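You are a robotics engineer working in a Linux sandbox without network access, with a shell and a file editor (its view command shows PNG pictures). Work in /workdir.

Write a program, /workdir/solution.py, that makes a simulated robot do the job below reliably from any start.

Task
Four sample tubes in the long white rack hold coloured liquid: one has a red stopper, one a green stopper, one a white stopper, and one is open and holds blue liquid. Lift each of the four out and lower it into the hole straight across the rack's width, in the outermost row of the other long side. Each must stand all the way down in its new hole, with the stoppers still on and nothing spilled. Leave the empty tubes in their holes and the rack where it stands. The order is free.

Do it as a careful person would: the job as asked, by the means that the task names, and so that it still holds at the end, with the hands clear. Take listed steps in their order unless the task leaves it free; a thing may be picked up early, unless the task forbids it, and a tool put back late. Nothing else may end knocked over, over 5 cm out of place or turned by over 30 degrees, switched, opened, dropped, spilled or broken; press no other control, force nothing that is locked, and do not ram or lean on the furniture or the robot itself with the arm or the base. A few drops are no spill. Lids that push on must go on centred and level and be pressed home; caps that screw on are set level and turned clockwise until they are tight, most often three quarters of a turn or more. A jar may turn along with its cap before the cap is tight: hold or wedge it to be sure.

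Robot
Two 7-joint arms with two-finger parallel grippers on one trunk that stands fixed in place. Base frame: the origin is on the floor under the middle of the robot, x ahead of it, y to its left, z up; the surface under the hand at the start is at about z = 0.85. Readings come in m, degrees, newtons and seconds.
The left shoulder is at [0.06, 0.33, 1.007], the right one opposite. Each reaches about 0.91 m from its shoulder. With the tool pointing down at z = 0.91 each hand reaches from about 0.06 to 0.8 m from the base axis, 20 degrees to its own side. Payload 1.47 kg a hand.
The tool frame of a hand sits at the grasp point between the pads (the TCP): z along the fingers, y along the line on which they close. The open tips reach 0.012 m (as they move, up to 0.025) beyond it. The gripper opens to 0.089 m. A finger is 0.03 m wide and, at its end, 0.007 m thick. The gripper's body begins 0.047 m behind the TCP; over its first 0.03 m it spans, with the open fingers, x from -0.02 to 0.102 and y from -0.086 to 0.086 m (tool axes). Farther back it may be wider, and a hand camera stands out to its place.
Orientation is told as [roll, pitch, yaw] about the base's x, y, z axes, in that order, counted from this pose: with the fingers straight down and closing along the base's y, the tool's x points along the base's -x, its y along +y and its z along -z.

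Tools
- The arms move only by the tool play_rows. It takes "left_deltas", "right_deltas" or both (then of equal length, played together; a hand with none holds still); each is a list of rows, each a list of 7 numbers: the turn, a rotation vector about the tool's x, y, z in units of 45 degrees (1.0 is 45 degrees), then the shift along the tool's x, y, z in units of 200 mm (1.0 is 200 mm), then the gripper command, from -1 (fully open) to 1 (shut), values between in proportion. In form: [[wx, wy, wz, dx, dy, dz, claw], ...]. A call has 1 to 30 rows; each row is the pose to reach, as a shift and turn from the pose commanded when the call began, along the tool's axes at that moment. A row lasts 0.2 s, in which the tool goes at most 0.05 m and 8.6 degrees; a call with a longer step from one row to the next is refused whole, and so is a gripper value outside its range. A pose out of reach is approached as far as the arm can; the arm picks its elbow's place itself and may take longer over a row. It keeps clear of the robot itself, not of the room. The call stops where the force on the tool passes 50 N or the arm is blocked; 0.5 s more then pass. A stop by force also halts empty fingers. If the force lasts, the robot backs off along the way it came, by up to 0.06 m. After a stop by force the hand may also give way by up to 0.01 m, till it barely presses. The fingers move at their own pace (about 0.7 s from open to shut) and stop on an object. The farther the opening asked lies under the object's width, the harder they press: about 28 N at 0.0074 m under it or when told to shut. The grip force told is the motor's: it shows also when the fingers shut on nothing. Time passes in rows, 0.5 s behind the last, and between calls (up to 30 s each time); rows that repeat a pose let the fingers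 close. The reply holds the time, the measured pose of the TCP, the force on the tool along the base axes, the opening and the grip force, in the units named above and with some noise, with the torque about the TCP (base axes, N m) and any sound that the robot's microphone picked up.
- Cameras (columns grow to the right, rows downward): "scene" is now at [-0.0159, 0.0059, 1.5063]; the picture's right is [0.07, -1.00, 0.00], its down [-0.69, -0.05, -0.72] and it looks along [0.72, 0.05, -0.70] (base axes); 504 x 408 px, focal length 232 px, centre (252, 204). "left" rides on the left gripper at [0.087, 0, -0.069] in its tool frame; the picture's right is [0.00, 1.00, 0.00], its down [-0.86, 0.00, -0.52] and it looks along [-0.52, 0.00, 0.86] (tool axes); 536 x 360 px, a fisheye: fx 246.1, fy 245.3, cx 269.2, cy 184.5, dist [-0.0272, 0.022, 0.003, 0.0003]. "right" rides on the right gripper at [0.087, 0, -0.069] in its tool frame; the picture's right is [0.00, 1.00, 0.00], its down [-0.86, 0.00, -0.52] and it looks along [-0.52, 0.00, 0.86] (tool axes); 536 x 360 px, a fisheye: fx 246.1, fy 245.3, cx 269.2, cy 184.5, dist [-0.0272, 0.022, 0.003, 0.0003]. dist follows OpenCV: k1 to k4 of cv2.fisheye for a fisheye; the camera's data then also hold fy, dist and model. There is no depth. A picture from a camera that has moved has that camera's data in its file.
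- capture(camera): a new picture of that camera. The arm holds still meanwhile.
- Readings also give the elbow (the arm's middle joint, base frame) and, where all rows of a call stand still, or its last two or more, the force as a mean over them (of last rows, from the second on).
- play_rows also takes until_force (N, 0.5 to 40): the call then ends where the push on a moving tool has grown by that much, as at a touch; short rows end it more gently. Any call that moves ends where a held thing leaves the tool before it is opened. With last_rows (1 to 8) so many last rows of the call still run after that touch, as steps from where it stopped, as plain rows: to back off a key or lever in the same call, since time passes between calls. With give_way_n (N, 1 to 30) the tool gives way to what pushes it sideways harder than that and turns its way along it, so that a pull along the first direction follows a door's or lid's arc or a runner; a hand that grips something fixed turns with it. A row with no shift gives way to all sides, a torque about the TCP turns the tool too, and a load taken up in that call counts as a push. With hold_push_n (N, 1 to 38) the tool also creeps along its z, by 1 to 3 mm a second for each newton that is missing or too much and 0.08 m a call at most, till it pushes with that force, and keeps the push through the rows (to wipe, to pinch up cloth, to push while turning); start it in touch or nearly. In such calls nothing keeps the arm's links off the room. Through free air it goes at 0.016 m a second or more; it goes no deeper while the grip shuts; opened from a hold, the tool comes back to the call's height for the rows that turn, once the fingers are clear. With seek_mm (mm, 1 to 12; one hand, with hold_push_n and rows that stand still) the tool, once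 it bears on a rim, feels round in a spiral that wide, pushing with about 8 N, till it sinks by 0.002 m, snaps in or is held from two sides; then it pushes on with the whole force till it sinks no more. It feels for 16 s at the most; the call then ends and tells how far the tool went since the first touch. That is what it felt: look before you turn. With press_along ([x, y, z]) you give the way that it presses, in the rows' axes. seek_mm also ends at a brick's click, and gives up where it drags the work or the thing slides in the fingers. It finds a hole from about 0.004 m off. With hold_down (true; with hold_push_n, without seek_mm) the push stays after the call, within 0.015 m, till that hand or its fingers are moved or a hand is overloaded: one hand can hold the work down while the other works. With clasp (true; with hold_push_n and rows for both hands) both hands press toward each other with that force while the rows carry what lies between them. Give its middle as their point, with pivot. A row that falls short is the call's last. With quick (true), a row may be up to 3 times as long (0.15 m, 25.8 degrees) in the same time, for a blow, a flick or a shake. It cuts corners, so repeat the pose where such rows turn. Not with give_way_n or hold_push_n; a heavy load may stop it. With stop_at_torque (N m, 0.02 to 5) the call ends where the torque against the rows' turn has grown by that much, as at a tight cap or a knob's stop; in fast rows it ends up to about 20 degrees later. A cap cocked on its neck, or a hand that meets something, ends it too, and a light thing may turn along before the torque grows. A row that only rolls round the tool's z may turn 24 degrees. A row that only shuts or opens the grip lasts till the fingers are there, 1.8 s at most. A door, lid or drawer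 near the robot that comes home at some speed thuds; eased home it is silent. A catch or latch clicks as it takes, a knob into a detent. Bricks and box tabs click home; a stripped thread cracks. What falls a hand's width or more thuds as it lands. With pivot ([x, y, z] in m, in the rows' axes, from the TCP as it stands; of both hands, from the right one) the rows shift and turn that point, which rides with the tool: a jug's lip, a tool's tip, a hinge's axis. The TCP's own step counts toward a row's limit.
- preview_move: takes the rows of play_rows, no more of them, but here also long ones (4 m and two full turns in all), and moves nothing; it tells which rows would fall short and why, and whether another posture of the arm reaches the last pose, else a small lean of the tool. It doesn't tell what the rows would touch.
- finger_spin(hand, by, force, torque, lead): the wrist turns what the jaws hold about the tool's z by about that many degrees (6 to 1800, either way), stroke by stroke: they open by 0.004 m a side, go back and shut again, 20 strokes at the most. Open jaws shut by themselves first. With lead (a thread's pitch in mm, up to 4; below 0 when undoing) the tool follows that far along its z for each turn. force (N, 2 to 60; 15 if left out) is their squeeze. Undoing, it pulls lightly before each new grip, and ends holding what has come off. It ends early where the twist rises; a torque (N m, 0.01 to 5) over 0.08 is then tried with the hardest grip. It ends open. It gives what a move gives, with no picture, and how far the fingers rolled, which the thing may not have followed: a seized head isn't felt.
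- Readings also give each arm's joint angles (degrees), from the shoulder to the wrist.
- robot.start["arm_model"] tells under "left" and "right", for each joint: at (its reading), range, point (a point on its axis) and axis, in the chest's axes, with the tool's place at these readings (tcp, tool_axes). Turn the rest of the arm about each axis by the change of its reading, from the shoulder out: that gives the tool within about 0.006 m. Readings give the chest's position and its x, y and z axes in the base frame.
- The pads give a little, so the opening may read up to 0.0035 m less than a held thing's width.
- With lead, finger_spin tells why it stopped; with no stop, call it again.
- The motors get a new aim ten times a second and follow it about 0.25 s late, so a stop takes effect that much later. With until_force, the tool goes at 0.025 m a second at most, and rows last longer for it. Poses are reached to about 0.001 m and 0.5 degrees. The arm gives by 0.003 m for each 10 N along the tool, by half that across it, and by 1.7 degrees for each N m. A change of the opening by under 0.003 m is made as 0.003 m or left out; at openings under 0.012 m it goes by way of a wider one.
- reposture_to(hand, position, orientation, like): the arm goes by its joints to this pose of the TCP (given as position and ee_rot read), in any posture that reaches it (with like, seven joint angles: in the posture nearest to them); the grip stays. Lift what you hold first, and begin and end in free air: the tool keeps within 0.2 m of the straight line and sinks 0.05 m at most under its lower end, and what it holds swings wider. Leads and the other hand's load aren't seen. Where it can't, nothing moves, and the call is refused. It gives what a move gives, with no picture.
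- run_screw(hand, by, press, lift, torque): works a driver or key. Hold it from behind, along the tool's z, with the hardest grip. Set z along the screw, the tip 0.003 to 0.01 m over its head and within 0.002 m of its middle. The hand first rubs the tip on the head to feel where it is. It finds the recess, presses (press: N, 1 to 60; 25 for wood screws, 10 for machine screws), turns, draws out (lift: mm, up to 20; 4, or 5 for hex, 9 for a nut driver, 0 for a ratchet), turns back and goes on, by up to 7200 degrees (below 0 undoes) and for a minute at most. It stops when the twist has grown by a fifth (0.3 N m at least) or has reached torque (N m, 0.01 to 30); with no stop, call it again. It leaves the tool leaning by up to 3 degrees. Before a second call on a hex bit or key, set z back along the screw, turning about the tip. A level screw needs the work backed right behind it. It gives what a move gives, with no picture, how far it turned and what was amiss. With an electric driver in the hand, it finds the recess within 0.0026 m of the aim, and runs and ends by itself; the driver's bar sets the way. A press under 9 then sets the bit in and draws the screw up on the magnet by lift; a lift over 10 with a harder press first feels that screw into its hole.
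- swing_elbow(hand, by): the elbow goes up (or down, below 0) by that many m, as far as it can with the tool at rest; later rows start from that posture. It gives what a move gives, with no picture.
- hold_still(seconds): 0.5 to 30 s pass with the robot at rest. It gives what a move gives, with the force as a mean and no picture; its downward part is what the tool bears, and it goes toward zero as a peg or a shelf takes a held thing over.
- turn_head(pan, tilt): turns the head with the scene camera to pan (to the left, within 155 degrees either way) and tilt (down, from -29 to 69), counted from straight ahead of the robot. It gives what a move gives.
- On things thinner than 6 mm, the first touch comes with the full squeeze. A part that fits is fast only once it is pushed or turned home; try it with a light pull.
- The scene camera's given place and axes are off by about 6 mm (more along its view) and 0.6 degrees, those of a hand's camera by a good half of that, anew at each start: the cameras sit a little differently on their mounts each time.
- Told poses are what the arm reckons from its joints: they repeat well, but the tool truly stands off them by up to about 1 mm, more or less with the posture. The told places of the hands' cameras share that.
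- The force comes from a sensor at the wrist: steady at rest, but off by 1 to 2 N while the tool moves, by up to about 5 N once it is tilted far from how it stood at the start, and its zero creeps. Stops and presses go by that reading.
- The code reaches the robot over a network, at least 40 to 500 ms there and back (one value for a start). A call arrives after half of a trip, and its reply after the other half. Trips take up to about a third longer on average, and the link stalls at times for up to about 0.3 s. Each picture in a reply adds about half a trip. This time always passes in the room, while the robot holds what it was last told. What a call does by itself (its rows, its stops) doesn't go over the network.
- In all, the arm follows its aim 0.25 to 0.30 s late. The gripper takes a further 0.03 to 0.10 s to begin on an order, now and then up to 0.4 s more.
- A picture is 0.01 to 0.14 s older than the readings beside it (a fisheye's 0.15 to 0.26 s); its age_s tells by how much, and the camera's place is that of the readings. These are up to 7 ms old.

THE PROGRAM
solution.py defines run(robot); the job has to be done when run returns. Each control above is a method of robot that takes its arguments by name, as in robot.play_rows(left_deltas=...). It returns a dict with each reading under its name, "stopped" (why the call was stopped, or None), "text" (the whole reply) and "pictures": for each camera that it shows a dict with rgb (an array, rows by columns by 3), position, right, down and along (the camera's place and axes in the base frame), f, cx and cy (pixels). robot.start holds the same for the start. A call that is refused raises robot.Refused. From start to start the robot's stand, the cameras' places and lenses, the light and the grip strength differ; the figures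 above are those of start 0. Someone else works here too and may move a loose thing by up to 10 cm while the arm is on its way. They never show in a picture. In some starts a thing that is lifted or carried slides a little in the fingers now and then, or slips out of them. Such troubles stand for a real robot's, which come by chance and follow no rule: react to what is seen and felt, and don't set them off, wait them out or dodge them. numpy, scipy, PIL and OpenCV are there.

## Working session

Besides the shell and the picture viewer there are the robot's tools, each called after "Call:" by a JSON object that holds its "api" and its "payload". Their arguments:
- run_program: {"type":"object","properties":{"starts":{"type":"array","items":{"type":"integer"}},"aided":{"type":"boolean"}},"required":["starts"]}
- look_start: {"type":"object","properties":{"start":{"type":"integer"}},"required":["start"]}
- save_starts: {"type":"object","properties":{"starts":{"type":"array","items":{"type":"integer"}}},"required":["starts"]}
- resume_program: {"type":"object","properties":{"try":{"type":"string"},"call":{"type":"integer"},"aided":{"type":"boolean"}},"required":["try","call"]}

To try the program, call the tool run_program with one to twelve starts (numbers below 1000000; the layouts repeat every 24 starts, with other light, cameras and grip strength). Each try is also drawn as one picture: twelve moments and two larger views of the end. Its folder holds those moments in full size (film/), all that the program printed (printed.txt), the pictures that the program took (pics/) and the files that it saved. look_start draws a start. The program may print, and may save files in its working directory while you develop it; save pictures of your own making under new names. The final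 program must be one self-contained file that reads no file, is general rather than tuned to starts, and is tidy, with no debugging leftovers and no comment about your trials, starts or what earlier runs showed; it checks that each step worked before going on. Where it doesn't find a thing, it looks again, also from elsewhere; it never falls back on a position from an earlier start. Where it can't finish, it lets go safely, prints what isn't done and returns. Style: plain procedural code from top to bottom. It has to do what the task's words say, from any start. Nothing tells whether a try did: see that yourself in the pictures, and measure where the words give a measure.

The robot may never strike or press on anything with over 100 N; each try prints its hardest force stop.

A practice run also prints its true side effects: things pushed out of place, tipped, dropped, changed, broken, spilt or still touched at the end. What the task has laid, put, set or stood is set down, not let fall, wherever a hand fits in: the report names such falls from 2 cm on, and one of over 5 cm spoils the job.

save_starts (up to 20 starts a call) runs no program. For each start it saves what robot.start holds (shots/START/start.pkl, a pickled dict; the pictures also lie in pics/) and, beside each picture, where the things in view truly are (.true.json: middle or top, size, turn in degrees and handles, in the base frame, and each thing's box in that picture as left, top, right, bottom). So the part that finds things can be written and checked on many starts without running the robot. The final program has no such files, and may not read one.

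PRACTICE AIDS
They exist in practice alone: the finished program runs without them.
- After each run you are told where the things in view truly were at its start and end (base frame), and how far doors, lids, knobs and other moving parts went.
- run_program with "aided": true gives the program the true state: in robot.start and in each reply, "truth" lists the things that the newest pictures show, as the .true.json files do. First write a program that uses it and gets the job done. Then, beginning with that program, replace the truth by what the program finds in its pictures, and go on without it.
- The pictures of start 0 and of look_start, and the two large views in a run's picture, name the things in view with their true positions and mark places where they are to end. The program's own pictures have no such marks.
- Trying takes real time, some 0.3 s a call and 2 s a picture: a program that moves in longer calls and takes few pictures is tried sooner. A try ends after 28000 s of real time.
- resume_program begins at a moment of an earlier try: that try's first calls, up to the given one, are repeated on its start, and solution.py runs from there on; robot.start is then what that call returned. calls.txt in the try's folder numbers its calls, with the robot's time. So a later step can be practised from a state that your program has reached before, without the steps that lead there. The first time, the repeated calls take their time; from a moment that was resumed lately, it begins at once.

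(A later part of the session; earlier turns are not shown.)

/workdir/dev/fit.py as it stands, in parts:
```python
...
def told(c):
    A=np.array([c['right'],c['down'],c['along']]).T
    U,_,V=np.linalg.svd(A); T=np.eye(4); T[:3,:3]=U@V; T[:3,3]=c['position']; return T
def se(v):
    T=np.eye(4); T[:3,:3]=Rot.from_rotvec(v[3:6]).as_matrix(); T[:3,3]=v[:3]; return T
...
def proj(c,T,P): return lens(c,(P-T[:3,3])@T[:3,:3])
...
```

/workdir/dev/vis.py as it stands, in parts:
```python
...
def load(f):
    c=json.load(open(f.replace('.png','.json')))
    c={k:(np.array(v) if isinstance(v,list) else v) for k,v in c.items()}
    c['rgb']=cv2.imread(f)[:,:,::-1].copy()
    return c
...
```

Call:
{"api": "run_program", "payload": {"starts": [6,7,8,9,10,11,12,13], "aided": true}}

```text
start 6: the program ran to its end; ended at 144 s after 75 calls; force stops 0; side effects: none; picture: runs/008_start6/film.png
truly, at the start (base frame, m): sample tube middle [0.496, -0.057, 0.937], turned -90.0 degrees; white rack front row hole 15 top [0.432, -0.057, 0.887], turned -90.0 degrees; sample tube middle [0.496, -0.011, 0.937], turned -90.0 degrees; white rack front row hole 12 top [0.432, -0.011, 0.887], turned -90.0 degrees; sample tube middle [0.496, 0.035, 0.937], turned -90.0 degrees; white rack front row hole 9 top [0.431, 0.034, 0.887], turned -90.0 degrees; sample tube middle [0.496, 0.081, 0.937], turned -90.0 degrees; white rack front row hole 6 top [0.431, 0.08, 0.887], turned -90.0 degrees; tube stopper middle [0.496, -0.01, 0.989], turned -90.0 degrees; tube stopper middle [0.496, 0.081, 0.989], turned -90.0 degrees; glass test tube middle [0.432, 0.156, 0.937], turned -90.0 degrees; glass test tube middle [0.432, 0.141, 0.937], turned -90.0 degrees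; glass test tube middle [0.432, 0.126, 0.937], turned -90.0 degrees; glass test tube middle [0.453, 0.156, 0.937], turned -90.0 degrees; glass test tube middle [0.475, 0.156, 0.937], turned -90.0 degrees; tube stopper middle [0.496, 0.036, 0.989], turned -90.0 degrees
truly, at the end (base frame, m): sample tube middle [0.432, -0.053, 0.937], turned -91.0 degrees; white rack front row hole 15 top [0.433, -0.053, 0.887], turned -89.0 degrees; sample tube middle [0.433, -0.008, 0.937], turned -90.0 degrees; white rack front row hole 12 top [0.432, -0.008, 0.887], turned -89.0 degrees; sample tube middle [0.432, 0.038, 0.937], turned -90.0 degrees; white rack front row hole 9 top [0.432, 0.038, 0.887], turned -89.0 degrees; sample tube middle [0.432, 0.083, 0.937], turned -90.0 degrees; white rack front row hole 6 top [0.431, 0.083, 0.887], turned -89.0 degrees; tube stopper middle [0.433, 0.083, 0.989], turned -90.0 degrees; tube stopper middle [0.434, 0.038, 0.989], turned -90.0 degrees; tube stopper middle [0.434, -0.009, 0.989], turned -90.0 degrees; glass test tube middle [0.431, 0.129, 0.937], turned -89.0 degrees; glass test tube middle [0.431, 0.145, 0.937], turned -89.0 degrees; glass test tube middle [0.431, 0.16, 0.937], turned -89.0 degrees; glass test tube middle [0.452, 0.16, 0.937], turned -89.0 degrees; glass test tube middle [0.496, 0.13, 0.937], turned -89.0 degrees
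catch 2 0 0
catch 2 -1 -1

start 7: the program ran to its end; ended at 124 s after 73 calls; force stops 0; side effects: none; picture: runs/008_start7/film.png
truly, at the start (base frame, m): sample tube middle [0.496, -0.157, 0.937], turned -90.0 degrees; white rack front row hole 15 top [0.432, -0.157, 0.887], turned -90.0 degrees; sample tube middle [0.496, -0.111, 0.937], turned -90.0 degrees; white rack front row hole 12 top [0.432, -0.111, 0.887], turned -90.0 degrees; sample tube middle [0.496, -0.065, 0.937], turned -90.0 degrees; white rack front row hole 9 top [0.431, -0.066, 0.887], turned -90.0 degrees; sample tube middle [0.496, -0.019, 0.937], turned -90.0 degrees; white rack front row hole 6 top [0.431, -0.02, 0.887], turned -90.0 degrees; tube stopper middle [0.496, -0.11, 0.989], turned -90.0 degrees; tube stopper middle [0.496, -0.019, 0.989], turned -90.0 degrees; tube stopper middle [0.496, -0.064, 0.989], turned -90.0 degrees; glass test tube middle [0.432, 0.041, 0.937], turned -90.0 degrees; glass test tube middle [0.432, 0.026, 0.937], turned -90.0 degrees; glass test tube middle [0.432, 0.056, 0.937], turned -90.0 degrees; glass test tube middle [0.453, 0.056, 0.937], turned -90.0 degrees; glass test tube middle [0.475, 0.056, 0.937], turned -90.0 degrees
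truly, at the end (base frame, m): sample tube middle [0.431, -0.157, 0.937], turned -89.0 degrees; white rack front row hole 15 top [0.431, -0.157, 0.887], turned -90.0 degrees; sample tube middle [0.432, -0.112, 0.937], turned -90.0 degrees; white rack front row hole 12 top [0.431, -0.111, 0.887], turned -90.0 degrees; sample tube middle [0.432, -0.065, 0.937], turned -90.0 degrees; white rack front row hole 9 top [0.431, -0.066, 0.887], turned -90.0 degrees; sample tube middle [0.431, -0.021, 0.937], turned -90.0 degrees; white rack front row hole 6 top [0.431, -0.02, 0.887], turned -90.0 degrees; tube stopper middle [0.431, -0.02, 0.989], turned -90.0 degrees; tube stopper middle [0.433, -0.066, 0.989], turned -90.0 degrees; tube stopper middle [0.433, -0.112, 0.989], turned -90.0 degrees; glass test tube middle [0.432, 0.026, 0.937], turned -90.0 degrees; glass test tube middle [0.432, 0.041, 0.937], turned -90.0 degrees; glass test tube middle [0.432, 0.057, 0.937], turned -90.0 degrees; glass test tube middle [0.453, 0.056, 0.937], turned -90.0 degrees; glass test tube middle [0.497, 0.026, 0.937], turned -90.0 degrees
catch 3 0 0

start 8: the program ran to its end; ended at 152 s after 75 calls; force stops 0; side effects: none; picture: runs/008_start8/film.png
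truly, at the start (base frame, m): sample tube middle [0.496, -0.107, 0.937], turned -90.0 degrees; white rack front row hole 15 top [0.432, -0.107, 0.887], turned -90.0 degrees; sample tube middle [0.496, -0.061, 0.937], turned -90.0 degrees; white rack front row hole 12 top [0.432, -0.061, 0.887], turned -90.0 degrees; sample tube middle [0.496, -0.015, 0.937], turned -90.0 degrees; white rack front row hole 9 top [0.431, -0.016, 0.887], turned -90.0 degrees; sample tube middle [0.496, 0.031, 0.937], turned -90.0 degrees; white rack front row hole 6 top [0.431, 0.03, 0.887], turned -90.0 degrees; glass test tube middle [0.432, 0.106, 0.937], turned -90.0 degrees; tube stopper middle [0.496, 0.031, 0.989], turned -90.0 degrees; glass test tube middle [0.432, 0.091, 0.937], turned -90.0 degrees; glass test tube middle [0.453, 0.106, 0.937], turned -90.0 degrees; glass test tube middle [0.432, 0.076, 0.937], turned -90.0 degrees; tube stopper middle [0.496, -0.06, 0.989], turned -90.0 degrees; glass test tube middle [0.475, 0.106, 0.937], turned -90.0 degrees; glass test tube middle [0.497, 0.106, 0.937], turned -90.0 degrees
truly, at the end (base frame, m): sample tube middle [0.432, -0.104, 0.937], turned -90.0 degrees; white rack front row hole 15 top [0.432, -0.105, 0.887], turned -90.0 degrees; sample tube middle [0.432, -0.059, 0.937], turned -90.0 degrees; white rack front row hole 12 top [0.432, -0.059, 0.887], turned -90.0 degrees; sample tube middle [0.432, -0.014, 0.937], turned -90.0 degrees; white rack front row hole 9 top [0.431, -0.014, 0.887], turned -90.0 degrees; sample tube middle [0.43, 0.032, 0.937], turned -90.0 degrees; white rack front row hole 6 top [0.431, 0.032, 0.887], turned -90.0 degrees; tube stopper middle [0.43, 0.033, 0.989], turned -90.0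 degrees; tube stopper middle [0.433, -0.015, 0.989], turned -90.0 degrees; tube stopper middle [0.434, -0.058, 0.989], turned -90.0 degrees; glass test tube middle [0.431, 0.078, 0.937], turned -90.0 degrees; glass test tube middle [0.43, 0.093, 0.937], turned -90.0 degrees; glass test tube middle [0.43, 0.108, 0.937], turned -90.0 degrees; glass test tube middle [0.453, 0.109, 0.937], turned -90.0 degrees; glass test tube middle [0.496, 0.079, 0.937], turned -90.0 degrees
catch 1 0 0
catch 3 0 0

start 9: the program ran to its end; ended at 113 s after 71 calls; force stops 0; side effects: none; picture: runs/008_start9/film.png
truly, at the start (base frame, m): sample tube middle [0.496, -0.057, 0.937], turned -90.0 degrees; white rack front row hole 15 top [0.432, -0.057, 0.887], turned -90.0 degrees; sample tube middle [0.496, -0.011, 0.937], turned -90.0 degrees; white rack front row hole 12 top [0.432, -0.011, 0.887], turned -90.0 degrees; sample tube middle [0.496, 0.035, 0.937], turned -90.0 degrees; white rack front row hole 9 top [0.431, 0.034, 0.887], turned -90.0 degrees; sample tube middle [0.496, 0.081, 0.937], turned -90.0 degrees; white rack front row hole 6 top [0.431, 0.08, 0.887], turned -90.0 degrees; tube stopper middle [0.496, 0.081, 0.989], turned -90.0 degrees; glass test tube middle [0.432, 0.156, 0.937], turned -90.0 degrees; glass test tube middle [0.432, 0.141, 0.937], turned -90.0 degrees; glass test tube middle [0.432, 0.126, 0.937], turned -90.0 degrees; tube stopper middle [0.496, 0.036, 0.989], turned -90.0 degrees; glass test tube middle [0.453, 0.156, 0.937], turned -90.0 degrees; glass test tube middle [0.475, 0.156, 0.937], turned -90.0 degrees; glass test tube middle [0.497, 0.156, 0.937], turned -90.0 degrees
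truly, at the end (base frame, m): sample tube middle [0.431, -0.057, 0.937], turned -90.0 degrees; white rack front row hole 15 top [0.432, -0.057, 0.887], turned -90.0 degrees; sample tube middle [0.432, -0.012, 0.937], turned -90.0 degrees; white rack front row hole 12 top [0.432, -0.011, 0.887], turned -90.0 degrees; sample tube middle [0.432, 0.035, 0.937], turned -90.0 degrees; white rack front row hole 9 top [0.431, 0.034, 0.887], turned -90.0 degrees; sample tube middle [0.432, 0.08, 0.937], turned -90.0 degrees; white rack front row hole 6 top [0.431, 0.08, 0.887], turned -90.0 degrees; tube stopper middle [0.433, 0.08, 0.989], turned -90.0 degrees; tube stopper middle [0.433, 0.036, 0.989], turned -90.0 degrees; tube stopper middle [0.433, -0.012, 0.989], turned -90.0 degrees; glass test tube middle [0.432, 0.126, 0.937], turned -90.0 degrees; glass test tube middle [0.432, 0.141, 0.937], turned -90.0 degrees; glass test tube middle [0.432, 0.156, 0.937], turned -90.0 degrees; glass test tube middle [0.453, 0.156, 0.937], turned -90.0 degrees; glass test tube middle [0.497, 0.126, 0.937], turned -90.0 degrees

start 10: the program ran to its end; ended at 130 s after 73 calls; force stops 0; side effects: none; picture: runs/008_start10/film.png
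truly, at the start (base frame, m): sample tube middle [0.496, -0.157, 0.937], turned -90.0 degrees; white rack front row hole 15 top [0.432, -0.157, 0.887], turned -90.0 degrees; sample tube middle [0.496, -0.11, 0.937], turned -90.0 degrees; white rack front row hole 12 top [0.432, -0.111, 0.887], turned -90.0 degrees; sample tube middle [0.496, -0.065, 0.937], turned -90.0 degrees; white rack front row hole 9 top [0.431, -0.066, 0.887], turned -90.0 degrees; sample tube middle [0.496, -0.019, 0.937], turned -90.0 degrees; white rack front row hole 6 top [0.431, -0.02, 0.887], turned -90.0 degrees; tube stopper middle [0.496, -0.019, 0.989], turned -90.0 degrees; tube stopper middle [0.496, -0.064, 0.989], turned -90.0 degrees; glass test tube middle [0.453, 0.056, 0.937], turned -90.0 degrees; glass test tube middle [0.475, 0.056, 0.937], turned -90.0 degrees; glass test tube middle [0.432, 0.056, 0.937], turned -90.0 degrees; glass test tube middle [0.432, 0.041, 0.937], turned -90.0 degrees; glass test tube middle [0.497, 0.057, 0.937], turned -90.0 degrees; glass test tube middle [0.497, 0.041, 0.937], turned -90.0 degrees
truly, at the end (base frame, m): sample tube middle [0.431, -0.157, 0.937], turned -88.0 degrees; white rack front row hole 15 top [0.432, -0.156, 0.887], turned -90.0 degrees; sample tube middle [0.432, -0.111, 0.937], turned -90.0 degrees; white rack front row hole 12 top [0.431, -0.111, 0.887], turned -90.0 degrees; sample tube middle [0.432, -0.065, 0.937], turned -90.0 degrees; white rack front row hole 9 top [0.431, -0.065, 0.887], turned -90.0 degrees; sample tube middle [0.432, -0.02, 0.937], turned -90.0 degrees; white rack front row hole 6 top [0.431, -0.02, 0.887], turned -90.0 degrees; tube stopper middle [0.433, -0.019, 0.989], turned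 -90.0 degrees; tube stopper middle [0.433, -0.065, 0.989], turned -90.0 degrees; tube stopper middle [0.433, -0.111, 0.989], turned -90.0 degrees; glass test tube middle [0.432, 0.026, 0.937], turned -90.0 degrees; glass test tube middle [0.432, 0.041, 0.937], turned -90.0 degrees; glass test tube middle [0.432, 0.057, 0.937], turned -90.0 degrees; glass test tube middle [0.453, 0.057, 0.937], turned -90.0 degrees; glass test tube middle [0.497, 0.027, 0.937], turned -90.0 degrees
catch 3 0 0

start 11: the program ran to its end; ended at 121 s after 75 calls; force stops 0; side effects: none; picture: runs/008_start11/film.png
truly, at the start (base frame, m): sample tube middle [0.496, -0.107, 0.937], turned -90.0 degrees; white rack front row hole 15 top [0.432, -0.107, 0.887], turned -90.0 degrees; sample tube middle [0.496, -0.061, 0.937], turned -90.0 degrees; white rack front row hole 12 top [0.432, -0.061, 0.887], turned -90.0 degrees; sample tube middle [0.496, -0.015, 0.937], turned -90.0 degrees; white rack front row hole 9 top [0.431, -0.016, 0.887], turned -90.0 degrees; sample tube middle [0.496, 0.031, 0.937], turned -90.0 degrees; white rack front row hole 6 top [0.431, 0.03, 0.887], turned -90.0 degrees; glass test tube middle [0.432, 0.106, 0.937], turned -90.0 degrees; glass test tube middle [0.432, 0.091, 0.937], turned -90.0 degrees; glass test tube middle [0.453, 0.106, 0.937], turned -90.0 degrees; glass test tube middle [0.432, 0.076, 0.937], turned -90.0 degrees; tube stopper middle [0.496, 0.031, 0.989], turned -90.0 degrees; glass test tube middle [0.475, 0.106, 0.937], turned -90.0 degrees; tube stopper middle [0.496, -0.06, 0.989], turned -90.0 degrees; glass test tube middle [0.497, 0.106, 0.937], turned -90.0 degrees
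truly, at the end (base frame, m): sample tube middle [0.432, -0.105, 0.937], turned -89.0 degrees; white rack front row hole 15 top [0.432, -0.105, 0.887], turned -90.0 degrees; sample tube middle [0.432, -0.059, 0.937], turned -90.0 degrees; white rack front row hole 12 top [0.432, -0.059, 0.887], turned -90.0 degrees; sample tube middle [0.432, -0.014, 0.937], turned -90.0 degrees; white rack front row hole 9 top [0.432, -0.014, 0.887], turned -90.0 degrees; sample tube middle [0.43, 0.032, 0.937], turned -90.0 degrees; white rack front row hole 6 top [0.431, 0.032, 0.887], turned -90.0 degrees; tube stopper middle [0.43, 0.032, 0.989], turned -90.0 degrees; tube stopper middle [0.433, -0.015, 0.989], turned -90.0 degrees; tube stopper middle [0.434, -0.058, 0.989], turned -90.0 degrees; glass test tube middle [0.43, 0.078, 0.937], turned -90.0 degrees; glass test tube middle [0.43, 0.093, 0.937], turned -90.0 degrees; glass test tube middle [0.43, 0.108, 0.937], turned -90.0 degrees; glass test tube middle [0.451, 0.108, 0.937], turned -90.0 degrees; glass test tube middle [0.495, 0.078, 0.937], turned -90.0 degrees
catch 1 0 0
catch 3 0 0

start 12: the program ran to its end; ended at 111 s after 71 calls; force stops 0; side effects: none; picture: runs/008_start12/film.png
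truly, at the start (base frame, m): sample tube middle [0.496, -0.057, 0.937], turned -90.0 degrees; white rack front row hole 15 top [0.432, -0.057, 0.887], turned -90.0 degrees; sample tube middle [0.496, -0.011, 0.937], turned -90.0 degrees; white rack front row hole 12 top [0.432, -0.011, 0.887], turned -90.0 degrees; sample tube middle [0.496, 0.035, 0.937], turned -90.0 degrees; white rack front row hole 9 top [0.431, 0.034, 0.887], turned -90.0 degrees; sample tube middle [0.496, 0.081, 0.937], turned -90.0 degrees; white rack front row hole 6 top [0.431, 0.08, 0.887], turned -90.0 degrees; tube stopper middle [0.496, 0.081, 0.989], turned -90.0 degrees; glass test tube middle [0.432, 0.141, 0.937], turned -90.0 degrees; glass test tube middle [0.432, 0.126, 0.937], turned -90.0 degrees; glass test tube middle [0.432, 0.156, 0.937], turned -90.0 degrees; tube stopper middle [0.496, 0.036, 0.989], turned -90.0 degrees; glass test tube middle [0.453, 0.156, 0.937], turned -90.0 degrees; glass test tube middle [0.475, 0.156, 0.937], turned -90.0 degrees; glass test tube middle [0.497, 0.141, 0.937], turned -90.0 degrees
truly, at the end (base frame, m): sample tube middle [0.431, -0.057, 0.937], turned -90.0 degrees; white rack front row hole 15 top [0.432, -0.057, 0.887], turned -90.0 degrees; sample tube middle [0.432, -0.012, 0.937], turned -90.0 degrees; white rack front row hole 12 top [0.431, -0.011, 0.887], turned -90.0 degrees; sample tube middle [0.432, 0.034, 0.937], turned -74.0 degrees; white rack front row hole 9 top [0.431, 0.034, 0.887], turned -90.0 degrees; sample tube middle [0.432, 0.08, 0.937], turned -77.0 degrees; white rack front row hole 6 top [0.431, 0.08, 0.887], turned -90.0 degrees; tube stopper middle [0.432, 0.08, 0.989], turned -77.0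 degrees; tube stopper middle [0.432, 0.034, 0.989], turned -74.0 degrees; tube stopper middle [0.433, -0.012, 0.989], turned -90.0 degrees; glass test tube middle [0.432, 0.126, 0.937], turned -90.0 degrees; glass test tube middle [0.432, 0.141, 0.937], turned -90.0 degrees; glass test tube middle [0.432, 0.156, 0.937], turned -90.0 degrees; glass test tube middle [0.453, 0.156, 0.937], turned -90.0 degrees; glass test tube middle [0.497, 0.126, 0.937], turned -90.0 degrees

start 13: the program ran to its end; ended at 120 s after 73 calls; force stops 0; side effects: none; picture: runs/008_start13/film.png
truly, at the start (base frame, m): sample tube middle [0.496, -0.157, 0.937], turned -90.0 degrees; white rack front row hole 15 top [0.432, -0.157, 0.887], turned -90.0 degrees; sample tube middle [0.496, -0.111, 0.937], turned -90.0 degrees; white rack front row hole 12 top [0.432, -0.111, 0.887], turned -90.0 degrees; sample tube middle [0.496, -0.065, 0.937], turned -90.0 degrees; white rack front row hole 9 top [0.431, -0.066, 0.887], turned -90.0 degrees; sample tube middle [0.496, -0.019, 0.937], turned -90.0 degrees; white rack front row hole 6 top [0.431, -0.02, 0.887], turned -90.0 degrees; tube stopper middle [0.496, -0.11, 0.989], turned -90.0 degrees; glass test tube middle [0.432, 0.056, 0.937], turned -90.0 degrees; glass test tube middle [0.432, 0.041, 0.937], turned -90.0 degrees; tube stopper middle [0.496, -0.019, 0.989], turned -90.0 degrees; glass test tube middle [0.453, 0.056, 0.937], turned -90.0 degrees; glass test tube middle [0.432, 0.026, 0.937], turned -90.0 degrees; tube stopper middle [0.496, -0.064, 0.989], turned -90.0 degrees; glass test tube middle [0.475, 0.056, 0.937], turned -90.0 degrees
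truly, at the end (base frame, m): sample tube middle [0.431, -0.157, 0.937], turned -89.0 degrees; white rack front row hole 15 top [0.432, -0.157, 0.887], turned -90.0 degrees; sample tube middle [0.432, -0.111, 0.937], turned -90.0 degrees; white rack front row hole 12 top [0.432, -0.111, 0.887], turned -90.0 degrees; sample tube middle [0.432, -0.065, 0.937], turned -90.0 degrees; white rack front row hole 9 top [0.431, -0.066, 0.887], turned -90.0 degrees; sample tube middle [0.431, -0.019, 0.937], turned -90.0 degrees; white rack front row hole 6 top [0.431, -0.02, 0.887], turned -90.0 degrees; tube stopper middle [0.431, -0.019, 0.989], turned -90.0 degrees; tube stopper middle [0.433, -0.065, 0.989], turned -90.0 degrees; tube stopper middle [0.433, -0.111, 0.989], turned -90.0 degrees; glass test tube middle [0.432, 0.026, 0.937], turned -90.0 degrees; glass test tube middle [0.432, 0.041, 0.937], turned -90.0 degrees; glass test tube middle [0.432, 0.057, 0.937], turned -90.0 degrees; glass test tube middle [0.453, 0.056, 0.937], turned -90.0 degrees; glass test tube middle [0.497, 0.026, 0.937], turned -90.0 degrees
catch 3 0 0
```

```bash
cd /workdir; grep -E "^[23] " runs/008_start12/log.txt | cut -c1-150; echo; grep -E "^[01] " runs/008_start8/log.txt | cut -c1-150; python3 - <<'E'
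import pickle
for s in (6,8):
  L=pickle.load(open(f'/workdir/runs/008_start{s}/log.pkl','rb'))
  print([(l['tag'],[t['top'][1] for t in l['r']['truth'] if 'hole 12' in t['name']][0]) for l in L[7:]])
E
```

```text
2 down 66.5 [0.4962, 0.0347, 0.9844] [0.0, 0.1, -0.1] F [-0.2, 0.1, -0.1] w 0.0263 0.1 REL [ -0.2   0.3 -47.4] tilt 1 
2 grip 68.2 [0.4962, 0.0347, 0.9846] [0.0, 0.1, -0.1] F [-0.16, 0.05, 0.06] w 0.0137 28.3 REL [ -0.2   0.3 -47.6] tilt 0 
2 up 69.8 [0.4962, 0.0348, 1.0148] [0.0, 0.1, -0.1] F [0.0, 0.1, -0.4] w 0.0137 27.9 REL [ -0.2   0.2 -46.8] tilt 0 
2 up 71.5 [0.4964, 0.0347, 1.0445] [0.0, 0.1, -0.1] F [0.0, 0.0, -0.3] w 0.0137 28.0 REL [ -0.4   0.3 -46.5] tilt 0 
2 up 73.0 [0.4961, 0.0352, 1.0696] [0.0, 0.1, -0.1] F [0.2, -0.1, -0.3] w 0.0137 28.1 REL [ -0.1  -0.2 -46.6] tilt 0 
2 across 75.2 [0.4315, 0.0343, 1.0695] [0.0, 0.1, -0.1] F [0.1, 0.1, -0.2] w 0.0133 28.1 REL [ -0.5  -0.3 -46.5] tilt 0 
2 try 80.1 [0.4317, 0.0341, 1.0402] [0.0, 0.1, -0.1] F [0.0, 0.0, -0.2] w 0.0133 27.8 REL [  0.3  -0.1 -46.2] tilt 0 
2 in 83.3 [0.4321, 0.0342, 0.9839] [0.0, 0.0, -0.1] F [-0.2, 0.1, 2.9] w 0.0133 27.8 REL [ -0.1  -0.2 -46.9] tilt 0 
2 open 84.7 [0.4311, 0.0342, 0.9817] [-0.1, 0.0, -0.1] F [-0.02, 0.05, 0.47] w 0.0259 0.0 REL [  0.9  -0.2 -44.7] tilt 0 
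3 down 91.1 [0.4959, 0.0802, 0.9842] [0.0, 0.1, -0.1] F [-0.2, 0.0, 0.1] w 0.0259 0.0 REL [  0.1   0.8 -47.2] tilt 1 
3 grip 92.5 [0.4959, 0.0802, 0.9843] [-0.1, 0.0, -0.1] F [-0.08, -0.05, 0.23] w 0.0137 27.9 REL [  0.1  -0.2 -47.3] tilt 0 
3 up 94.2 [0.4964, 0.0806, 1.0147] [0.0, 0.0, -0.1] F [-0.2, 0.0, -0.4] w 0.0137 28.0 REL [ -0.4   0.4 -46.7] tilt 0 
3 up 95.8 [0.4963, 0.0807, 1.045] [0.0, 0.1, -0.1] F [-0.2, 0.0, -0.2] w 0.0137 27.9 REL [ -0.3   0.3 -47. ] tilt 0 
3 up 97.4 [0.4966, 0.0808, 1.0696] [-0.1, 0.0, -0.1] F [-0.2, 0.1, -0.1] w 0.0137 27.5 REL [  0.4   0.2 -46.6] tilt 0 
3 across 99.6 [0.4318, 0.0803, 1.0696] [-0.1, 0.0, -0.1] F [0.1, 0.1, -0.2] w 0.0137 28.3 REL [  0.2   0.7 -46.6] tilt 0 
3 try 104.5 [0.4312, 0.0803, 1.0406] [0.0, 0.1, -0.1] F [0.1, -0.1, 0.0] w 0.0137 28.2 REL [ -0.2   0.7 -46.6] tilt 0 
3 in 107.9 [0.4319, 0.0796, 0.9837] [0.0, 0.1, -0.1] F [-0.1, 0.0, 0.4] w 0.0133 28.2 REL [  0.1   0.4 -46.7] tilt 0 stopped in row 13 (left hand): th
3 open 109.3 [0.4319, 0.0795, 0.9837] [0.0, 0.1, -0.1] F [0.02, -0.04, -0.07] w 0.0259 0.0 REL [  0.1   0.5 -46.7] tilt 0 

0 down 23.6 [0.4958, -0.1067, 0.9934] [0.0, 0.2, -0.1] F [0.1, 0.1, -0.1] w 0.0255 0.2 REL [  0.2  -0.3 -56.4] tilt 1 
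0 grip 25.4 [0.4958, -0.1067, 0.9937] [0.0, 0.2, -0.1] F [0.14, 0.11, 0.12] w 0.0123 28.0 REL [  0.2   0.7 -56.7] tilt 1 
0 up 28.1 [0.4954, -0.1068, 1.0241] [0.0, 0.2, -0.1] F [0.2, -0.1, -0.1] w 0.0123 27.9 REL [  0.6   0.8 -56.1] tilt 1 
0 up 30.0 [0.4962, -0.1075, 1.0539] [0.0, 0.2, -0.1] F [0.1, 0.1, 0.1] w 0.0123 28.0 REL [ -0.2   0.5 -55.9] tilt 1 
0 up 32.0 [0.4963, -0.1072, 1.0787] [0.0, 0.2, -0.1] F [0.3, -0.4, -0.3] w 0.0123 27.5 REL [ -0.3   0.2 -56.7] tilt 1 
0 across 34.6 [0.4309, -0.1071, 1.0788] [0.0, 0.2, -0.1] F [0.4, -0.2, -0.3] w 0.0123 27.5 REL [  0.1   0.1 -55.8] tilt 1 
0 try 40.9 [0.4307, -0.1075, 1.0498] [0.0, 0.2, -0.1] F [0.0, -0.4, -0.3] w 0.0123 27.8 REL [  0.3   0.5 -56.8] tilt 1 
0 in 44.5 [0.4309, -0.1074, 0.9937] [0.0, 0.1, -0.1] F [0.5, -0.1, 0.7] w 0.0123 27.8 REL [  0.1   0.4 -56.7] tilt 1 stopped in row 13 (right hand): t
0 open 46.3 [0.4309, -0.1074, 0.9937] [0.0, 0.1, -0.1] F [0.17, -0.17, 0.32] w 0.026 0.1 REL [  0.1   0.4 -56.7] tilt 1 
1 down 54.5 [0.4961, -0.0616, 0.9846] [0.0, 0.2, -0.2] F [0.1, -0.1, -0.1] w 0.026 0.3 REL [ -0.1   0.6 -47.6] tilt 1 
1 grip 56.2 [0.4961, -0.0615, 0.9849] [0.0, 0.1, -0.1] F [0.13, -0.1, 0.02] w 0.0136 27.7 REL [ -0.1   0.5 -47.9] tilt 0 
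1 up 58.9 [0.4959, -0.061, 1.0145] [0.0, 0.2, -0.1] F [-0.1, -0.4, 0.0] w 0.0136 28.0 REL [  0.1   1.  -47.5] tilt 0 
1 up 61.0 [0.4958, -0.0612, 1.0446] [0.0, 0.1, -0.1] F [-0.1, 0.0, -0.3] w 0.0136 28.0 REL [  0.2   0.2 -47.6] tilt 0 
1 up 62.9 [0.4959, -0.0612, 1.07] [0.0, 0.2, -0.1] F [0.3, -0.1, -0.2] w 0.0136 27.7 REL [  0.1   0.2 -47. ] tilt 0 
1 across 65.5 [0.4306, -0.0612, 1.0697] [0.0, 0.1, -0.1] F [0.5, -0.1, -0.3] w 0.0136 28.1 REL [  0.4   1.2 -47.7] tilt 0 
1 try 71.2 [0.4314, -0.0612, 1.0441] [0.0, 0.2, -0.1] F [-0.2, -0.5, 0.5] w 0.0136 27.4 REL [  0.6   1.2 -47.1] tilt 0 stopped in row 12 (right hand):
1 try 76.7 [0.4303, -0.0625, 1.0407] [0.0, 0.1, -0.1] F [0.1, -0.1, -0.2] w 0.0136 28.0 REL [  0.7   0.5 -47.7] tilt 0 
1 in 80.4 [0.4304, -0.0617, 0.9847] [0.0, 0.1, -0.1] F [0.2, 0.0, 0.7] w 0.0136 27.4 REL [  0.6   0.7 -47.7] tilt 0 stopped in row 13 (right hand): th
1 open 82.2 [0.4304, -0.0617, 0.9847] [0.0, 0.1, -0.1] F [0.26, 0.0, 0.08] w 0.0264 0.2 REL [  0.6   0.7 -47.7] tilt 0 
[('survey', -0.011), ('grip0', -0.011), ('across0', -0.011), ('done0', -0.011), ('grip1', -0.011), ('across1', -0.01), ('done1', -0.01), ('grip2', -0.009), ('across2', -0.009), ('done2', -0.009), ('grip3', -0.009), ('across3', -0.008), ('done3', -0.008)]
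[('survey', -0.061), ('grip0', -0.061), ('across0', -0.061), ('done0', -0.061), ('grip1', -0.061), ('across1', -0.061), ('done1', -0.061), ('grip2', -0.061), ('across2', -0.06), ('done2', -0.06), ('grip3', -0.06), ('across3', -0.059), ('done3', -0.059)]
```

```bash
cd /workdir; python3 - <<'E'
import cv2,numpy as np,pickle
rows=[]
for s in (6,7,9):
    L=pickle.load(open(f'runs/008_start{s}/log.pkl','rb'))
    row=[]
    for k in range(4):
        l=[l for l in L if l['tag']==f'across{k}'][0]; c=l['r']['pictures'][l['cam']]
        row.append(cv2.resize(c['rgb'][150:330,240:300,::-1],None,fx=5,fy=5,interpolation=cv2.INTER_CUBIC))
    rows.append(np.hstack(row))
cv2.imwrite('view/a.png',np.hstack([np.vstack(rows[:2]),np.vstack([rows[2][:,:600],rows[2][:,600:]])]))
E
```

```text
(no output)
```

View /workdir/view/a.png

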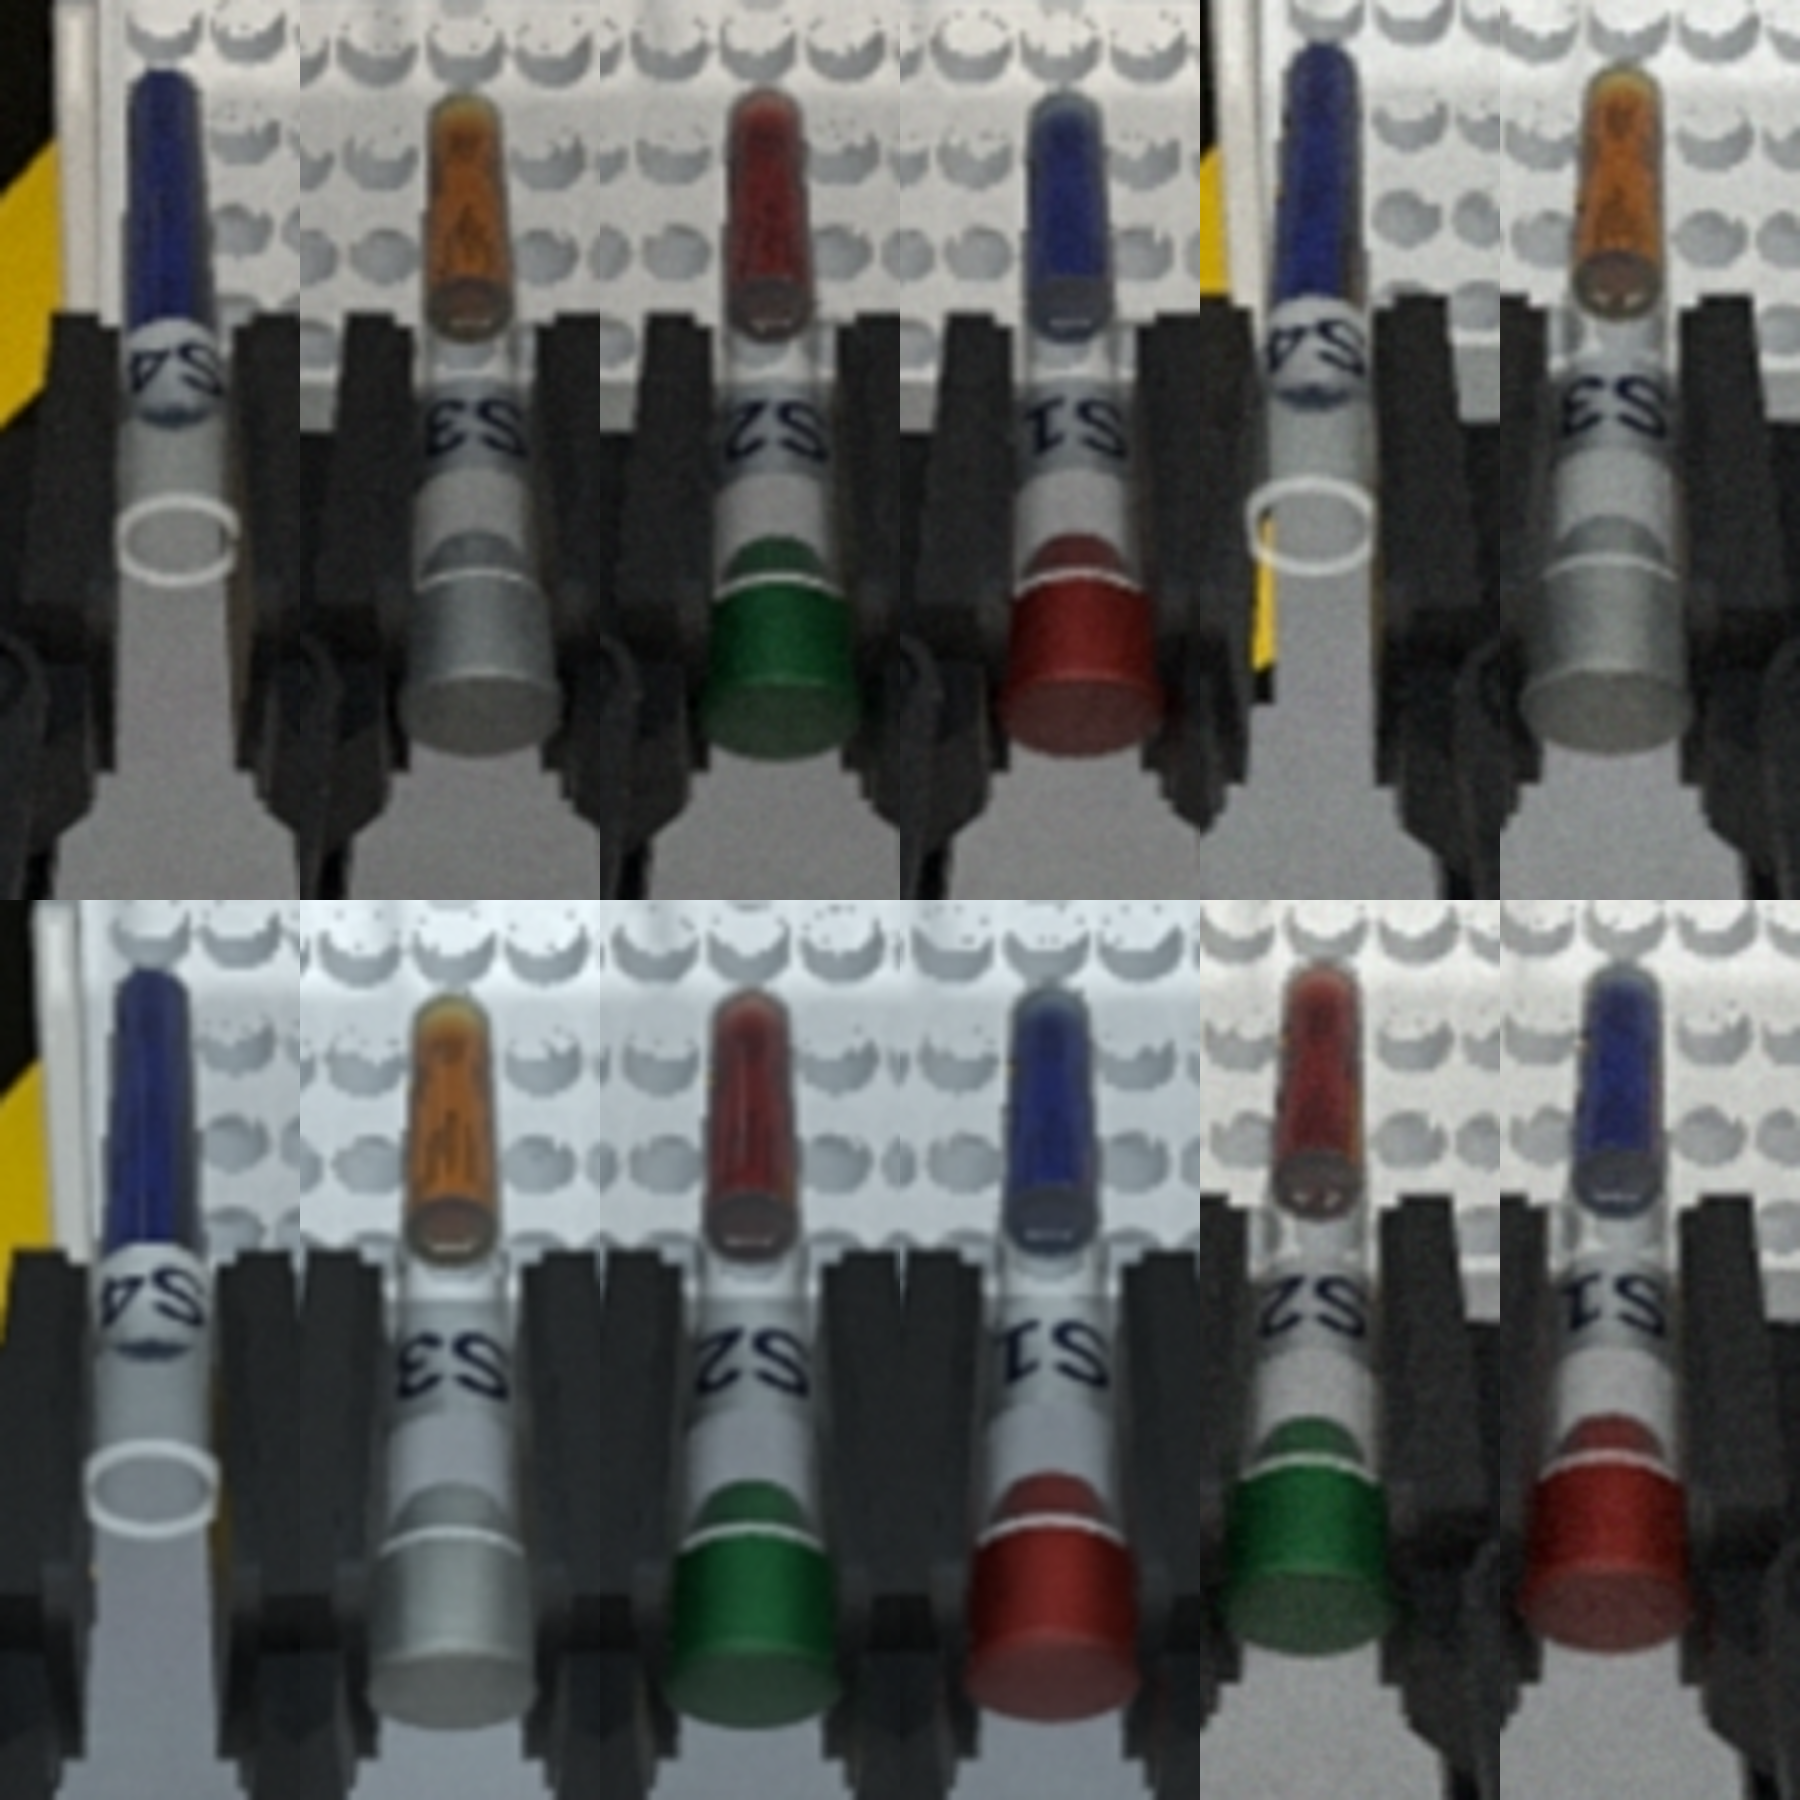

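```bash
cd /workdir; python3 dev/cal.py runs/008_start{6,7,8,9,10,11,12,13} | cut -c1-110; cat > dev/t3.py <<'E'
import sys,glob; sys.path.insert(0,'dev')
from fit import *
np.set_printoptions(precision=2,suppress=True,linewidth=200)
ALONG=np.array([-0.5174,0,0.8557]); 
NOM=np.eye(4); NOM[:3,:3]=np.array([[0,1,0],np.cross(ALONG,[0,1,0]),ALONG]).T; NOM[:3,3]=[0.0866,0,-0.0687]
def tool(r,h):
    T=np.eye(4); T[:3,:3]=Rot.from_euler('xyz',r[h+'_ee_rot'],degrees=True).as_matrix()@np.diag([-1,1,-1]); T[:3,3]=r[h+'_position']; return T
def outline(sh,w):
    a,t,zt,zp,b=sh; P=[];D=[]
    for s in (-1,1):
        for p0,p1,d,n in [((a,t,zt-0.002),(a,t,zt-0.014),(0,1,0),8),((a,0.0025,zt),(a,t-0.001,zt),(0,0,1),5),((0.009,0,zp),(-0.009,0,zp),(0,-1,0),10),((-b,0,zp-0.004),(-b,0,zp-0.03),(0,-1,0),12)]:
            P.append((np.linspace(p0,p1,n)+[0,w/2,0])*[1,s,1]); D.append(np.tile(np.array(d)*[1,s,1],(n,1)))
    return np.vstack(P),np.vstack(D)
def find(g,uv,n,reach):
    s=np.arange(-reach,reach+.01,0.2); q=uv[:,None]+n[:,None]*s[:,None]
    v=map_coordinates(g,[q[...,1],q[...,0]],order=3); d=np.gradient(v,axis=1); k=d[:,1:-1].argmax(1)+1; i=np.arange(len(k))
    a,b,e=d[i,k-1],d[i,k],d[i,k+1]
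    return uv+n*(s[k]+0.2*np.clip((a-e)/(2*(a-2*b+e)-1e-9),-1,1))[:,None]
D=[]
for run in sorted(glob.glob('runs/00[68]_start*')):
    L=pickle.load(open(run+'/log.pkl','rb')); W,X=pickle.load(open(run+'/cal.pkl','rb'))
    ls=[l for l in L if l['tag']=='survey']; h=ls[0]['cam']; c=ls[0]['r']['pictures'][h]
    M0=np.linalg.inv(tool(L[0]['r'],h))@told(L[0]['r']['pictures'][h])
    g=np.max([l['r']['pictures'][h]['rgb'].astype(np.float32).mean(2) for l in ls],0)
    D.append((c,np.minimum(g,110),NOM@X,ls[0]['r'][h+'_width'],run,M0))
print(np.mean([d[5] for d in D],0).round(5).tolist(),[d[3] for d in D])
x=np.r_[0.015,0.007,0.010,0.011,0.0125,np.zeros(3*len(D))]
def cam(x,k): return se([*x[5+3*k:8+3*k],0,0,0])@D[k][2]
for reach in (7,5,3,2,1.5):
    E=[]
    for k,(c,g,M,w,_,_) in enumerate(D):
        P,Dr=outline(x[:5],0.0887); uv=proj(c,cam(x,k),P); t=np.gradient(uv,axis=0)
        n=proj(c,cam(x,k),P+Dr*1e-4)-uv; n/=np.linalg.norm(n,axis=1)[:,None]
        E.append((find(g,uv,n,reach),n))
    def f(x): return np.concatenate([((proj(D[k][0],cam(x,k),outline(x[:5],0.0887)[0])-E[k][0])*E[k][1]).sum(1) for k in range(len(D))]+[x[5:]/0.004])
    r=least_squares(f,x,loss='soft_l1',f_scale=0.3,x_scale=1e-3); x=r.x
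    print(reach,x[:5]*1e3,np.median(abs(r.fun)))
print(x[5:].reshape(-1,3)*1e3, x[5:].reshape(-1,3).mean(0)*1e3)
ims=[]
for k in (0,1,3,12):
    c,g=D[k][:2]; im=cv2.resize((g[210:340,110:430]*2.3).astype(np.uint8),None,fx=3,fy=3,interpolation=cv2.INTER_CUBIC); im=cv2.cvtColor(im,cv2.COLOR_GRAY2BGR)
    for u,v in proj(c,cam(x,k),outline(x[:5],0.0887)[0]): cv2.circle(im,(int((u-110+.5)*3),int((v-210+.5)*3)),1,(0,0,255),-1)
    ims.append(im)
cv2.imwrite('view/a.png',np.vstack([np.hstack(ims[:2]),np.hstack(ims[2:])]))
E
python3 dev/t3.py
```

```text
rack [-0.61 -0.57  0.27  0.  ] cam [-2.91 -0.72 -6.98 -0.17  0.13 -0.46] sd [0.27 0.3  0.59 2.17 0.44 0.43 0.5
rack [-2.08 -2.51 -1.95  0.21] cam [-0.73 -2.54  6.3   0.    0.02  0.09] sd [0.27 0.3  0.59 2.17 0.45 0.42 0.5
rack [-0.21  0.98 -0.72  0.08] cam [ 0.86  0.87 -8.12  0.03  0.33  0.44] sd [0.27 0.31 0.6  2.21 0.47 0.43 0.5
rack [-0.34  0.25 -0.48  0.24] cam [ 2.6   1.67 -0.31 -0.28  0.36 -0.27] sd [0.27 0.29 0.59 2.16 0.43 0.42 0.5
rack [-0.65 -1.67 -1.16  0.11] cam [ 4.76  0.35 -5.63 -0.12  0.14  0.16] sd [0.27 0.31 0.61 2.32 0.49 0.45 0.5
rack [-0.98  0.25 -1.08  0.14] cam [ 3.02  1.79 -2.47  0.1   0.2  -0.43] sd [0.27 0.31 0.6  2.25 0.47 0.43 0.5
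rack [-0.15 -0.3  -1.08  0.25] cam [ 3.65  3.29 -6.49  0.03 -0.32  0.01] sd [0.27 0.29 0.59 2.17 0.43 0.42 0.5
rack [ 1.06  1.52 -0.48  0.2 ] cam [ 2.43  2.38 -3.45  0.28  0.2  -0.16] sd [0.27 0.3  0.6  2.2  0.46 0.43 0.5
[[-0.00032, -0.85588, -0.51717, 0.08667], [1.0, -0.00026, -0.00018, 0.00013], [2e-05, -0.51717, 0.85588, -0.0686], [0.0, 0.0, 0.0, 1.0]] [0.0887, 0.0888, 0.0888, 0.0888, 0.0888, 0.0887, 0.0888, 0.0887, 0.0888, 0.0887, 0.0888, 0.0889, 0.0889, 0.0889]
7 [14.92  6.78  9.37 10.32 15.41] 0.2118077568667636
5 [15.08  6.64  9.17  9.21 14.77] 0.16448085110010635
3 [17.52  6.45  8.8   8.74 12.65] 0.17111903058499334
2 [20.01  6.32  8.62  8.63 10.1 ] 0.16582894647666097
1.5 [22.1   6.3   8.54  9.11  7.92] 0.17307823466126948
[[ 5.5   0.04  0.5 ]
 [ 5.53 -0.19  0.47]
 [ 5.4  -0.37 -0.54]
 [ 5.67 -0.38 -0.11]
 [ 5.8  -0.37 -0.05]
 [ 5.16 -0.11 -0.26]
 [ 5.37 -0.09 -0.45]
 [ 5.69  0.27 -0.08]
 [ 5.51 -0.24  0.16]
 [ 5.7  -0.61  0.19]
 [ 5.68 -0.45 -0.27]
 [ 5.43  0.58 -0.49]
 [ 5.63 -0.04  0.61]
 [ 5.42 -0.08  0.35]] [ 5.54 -0.15  0.  ]
```

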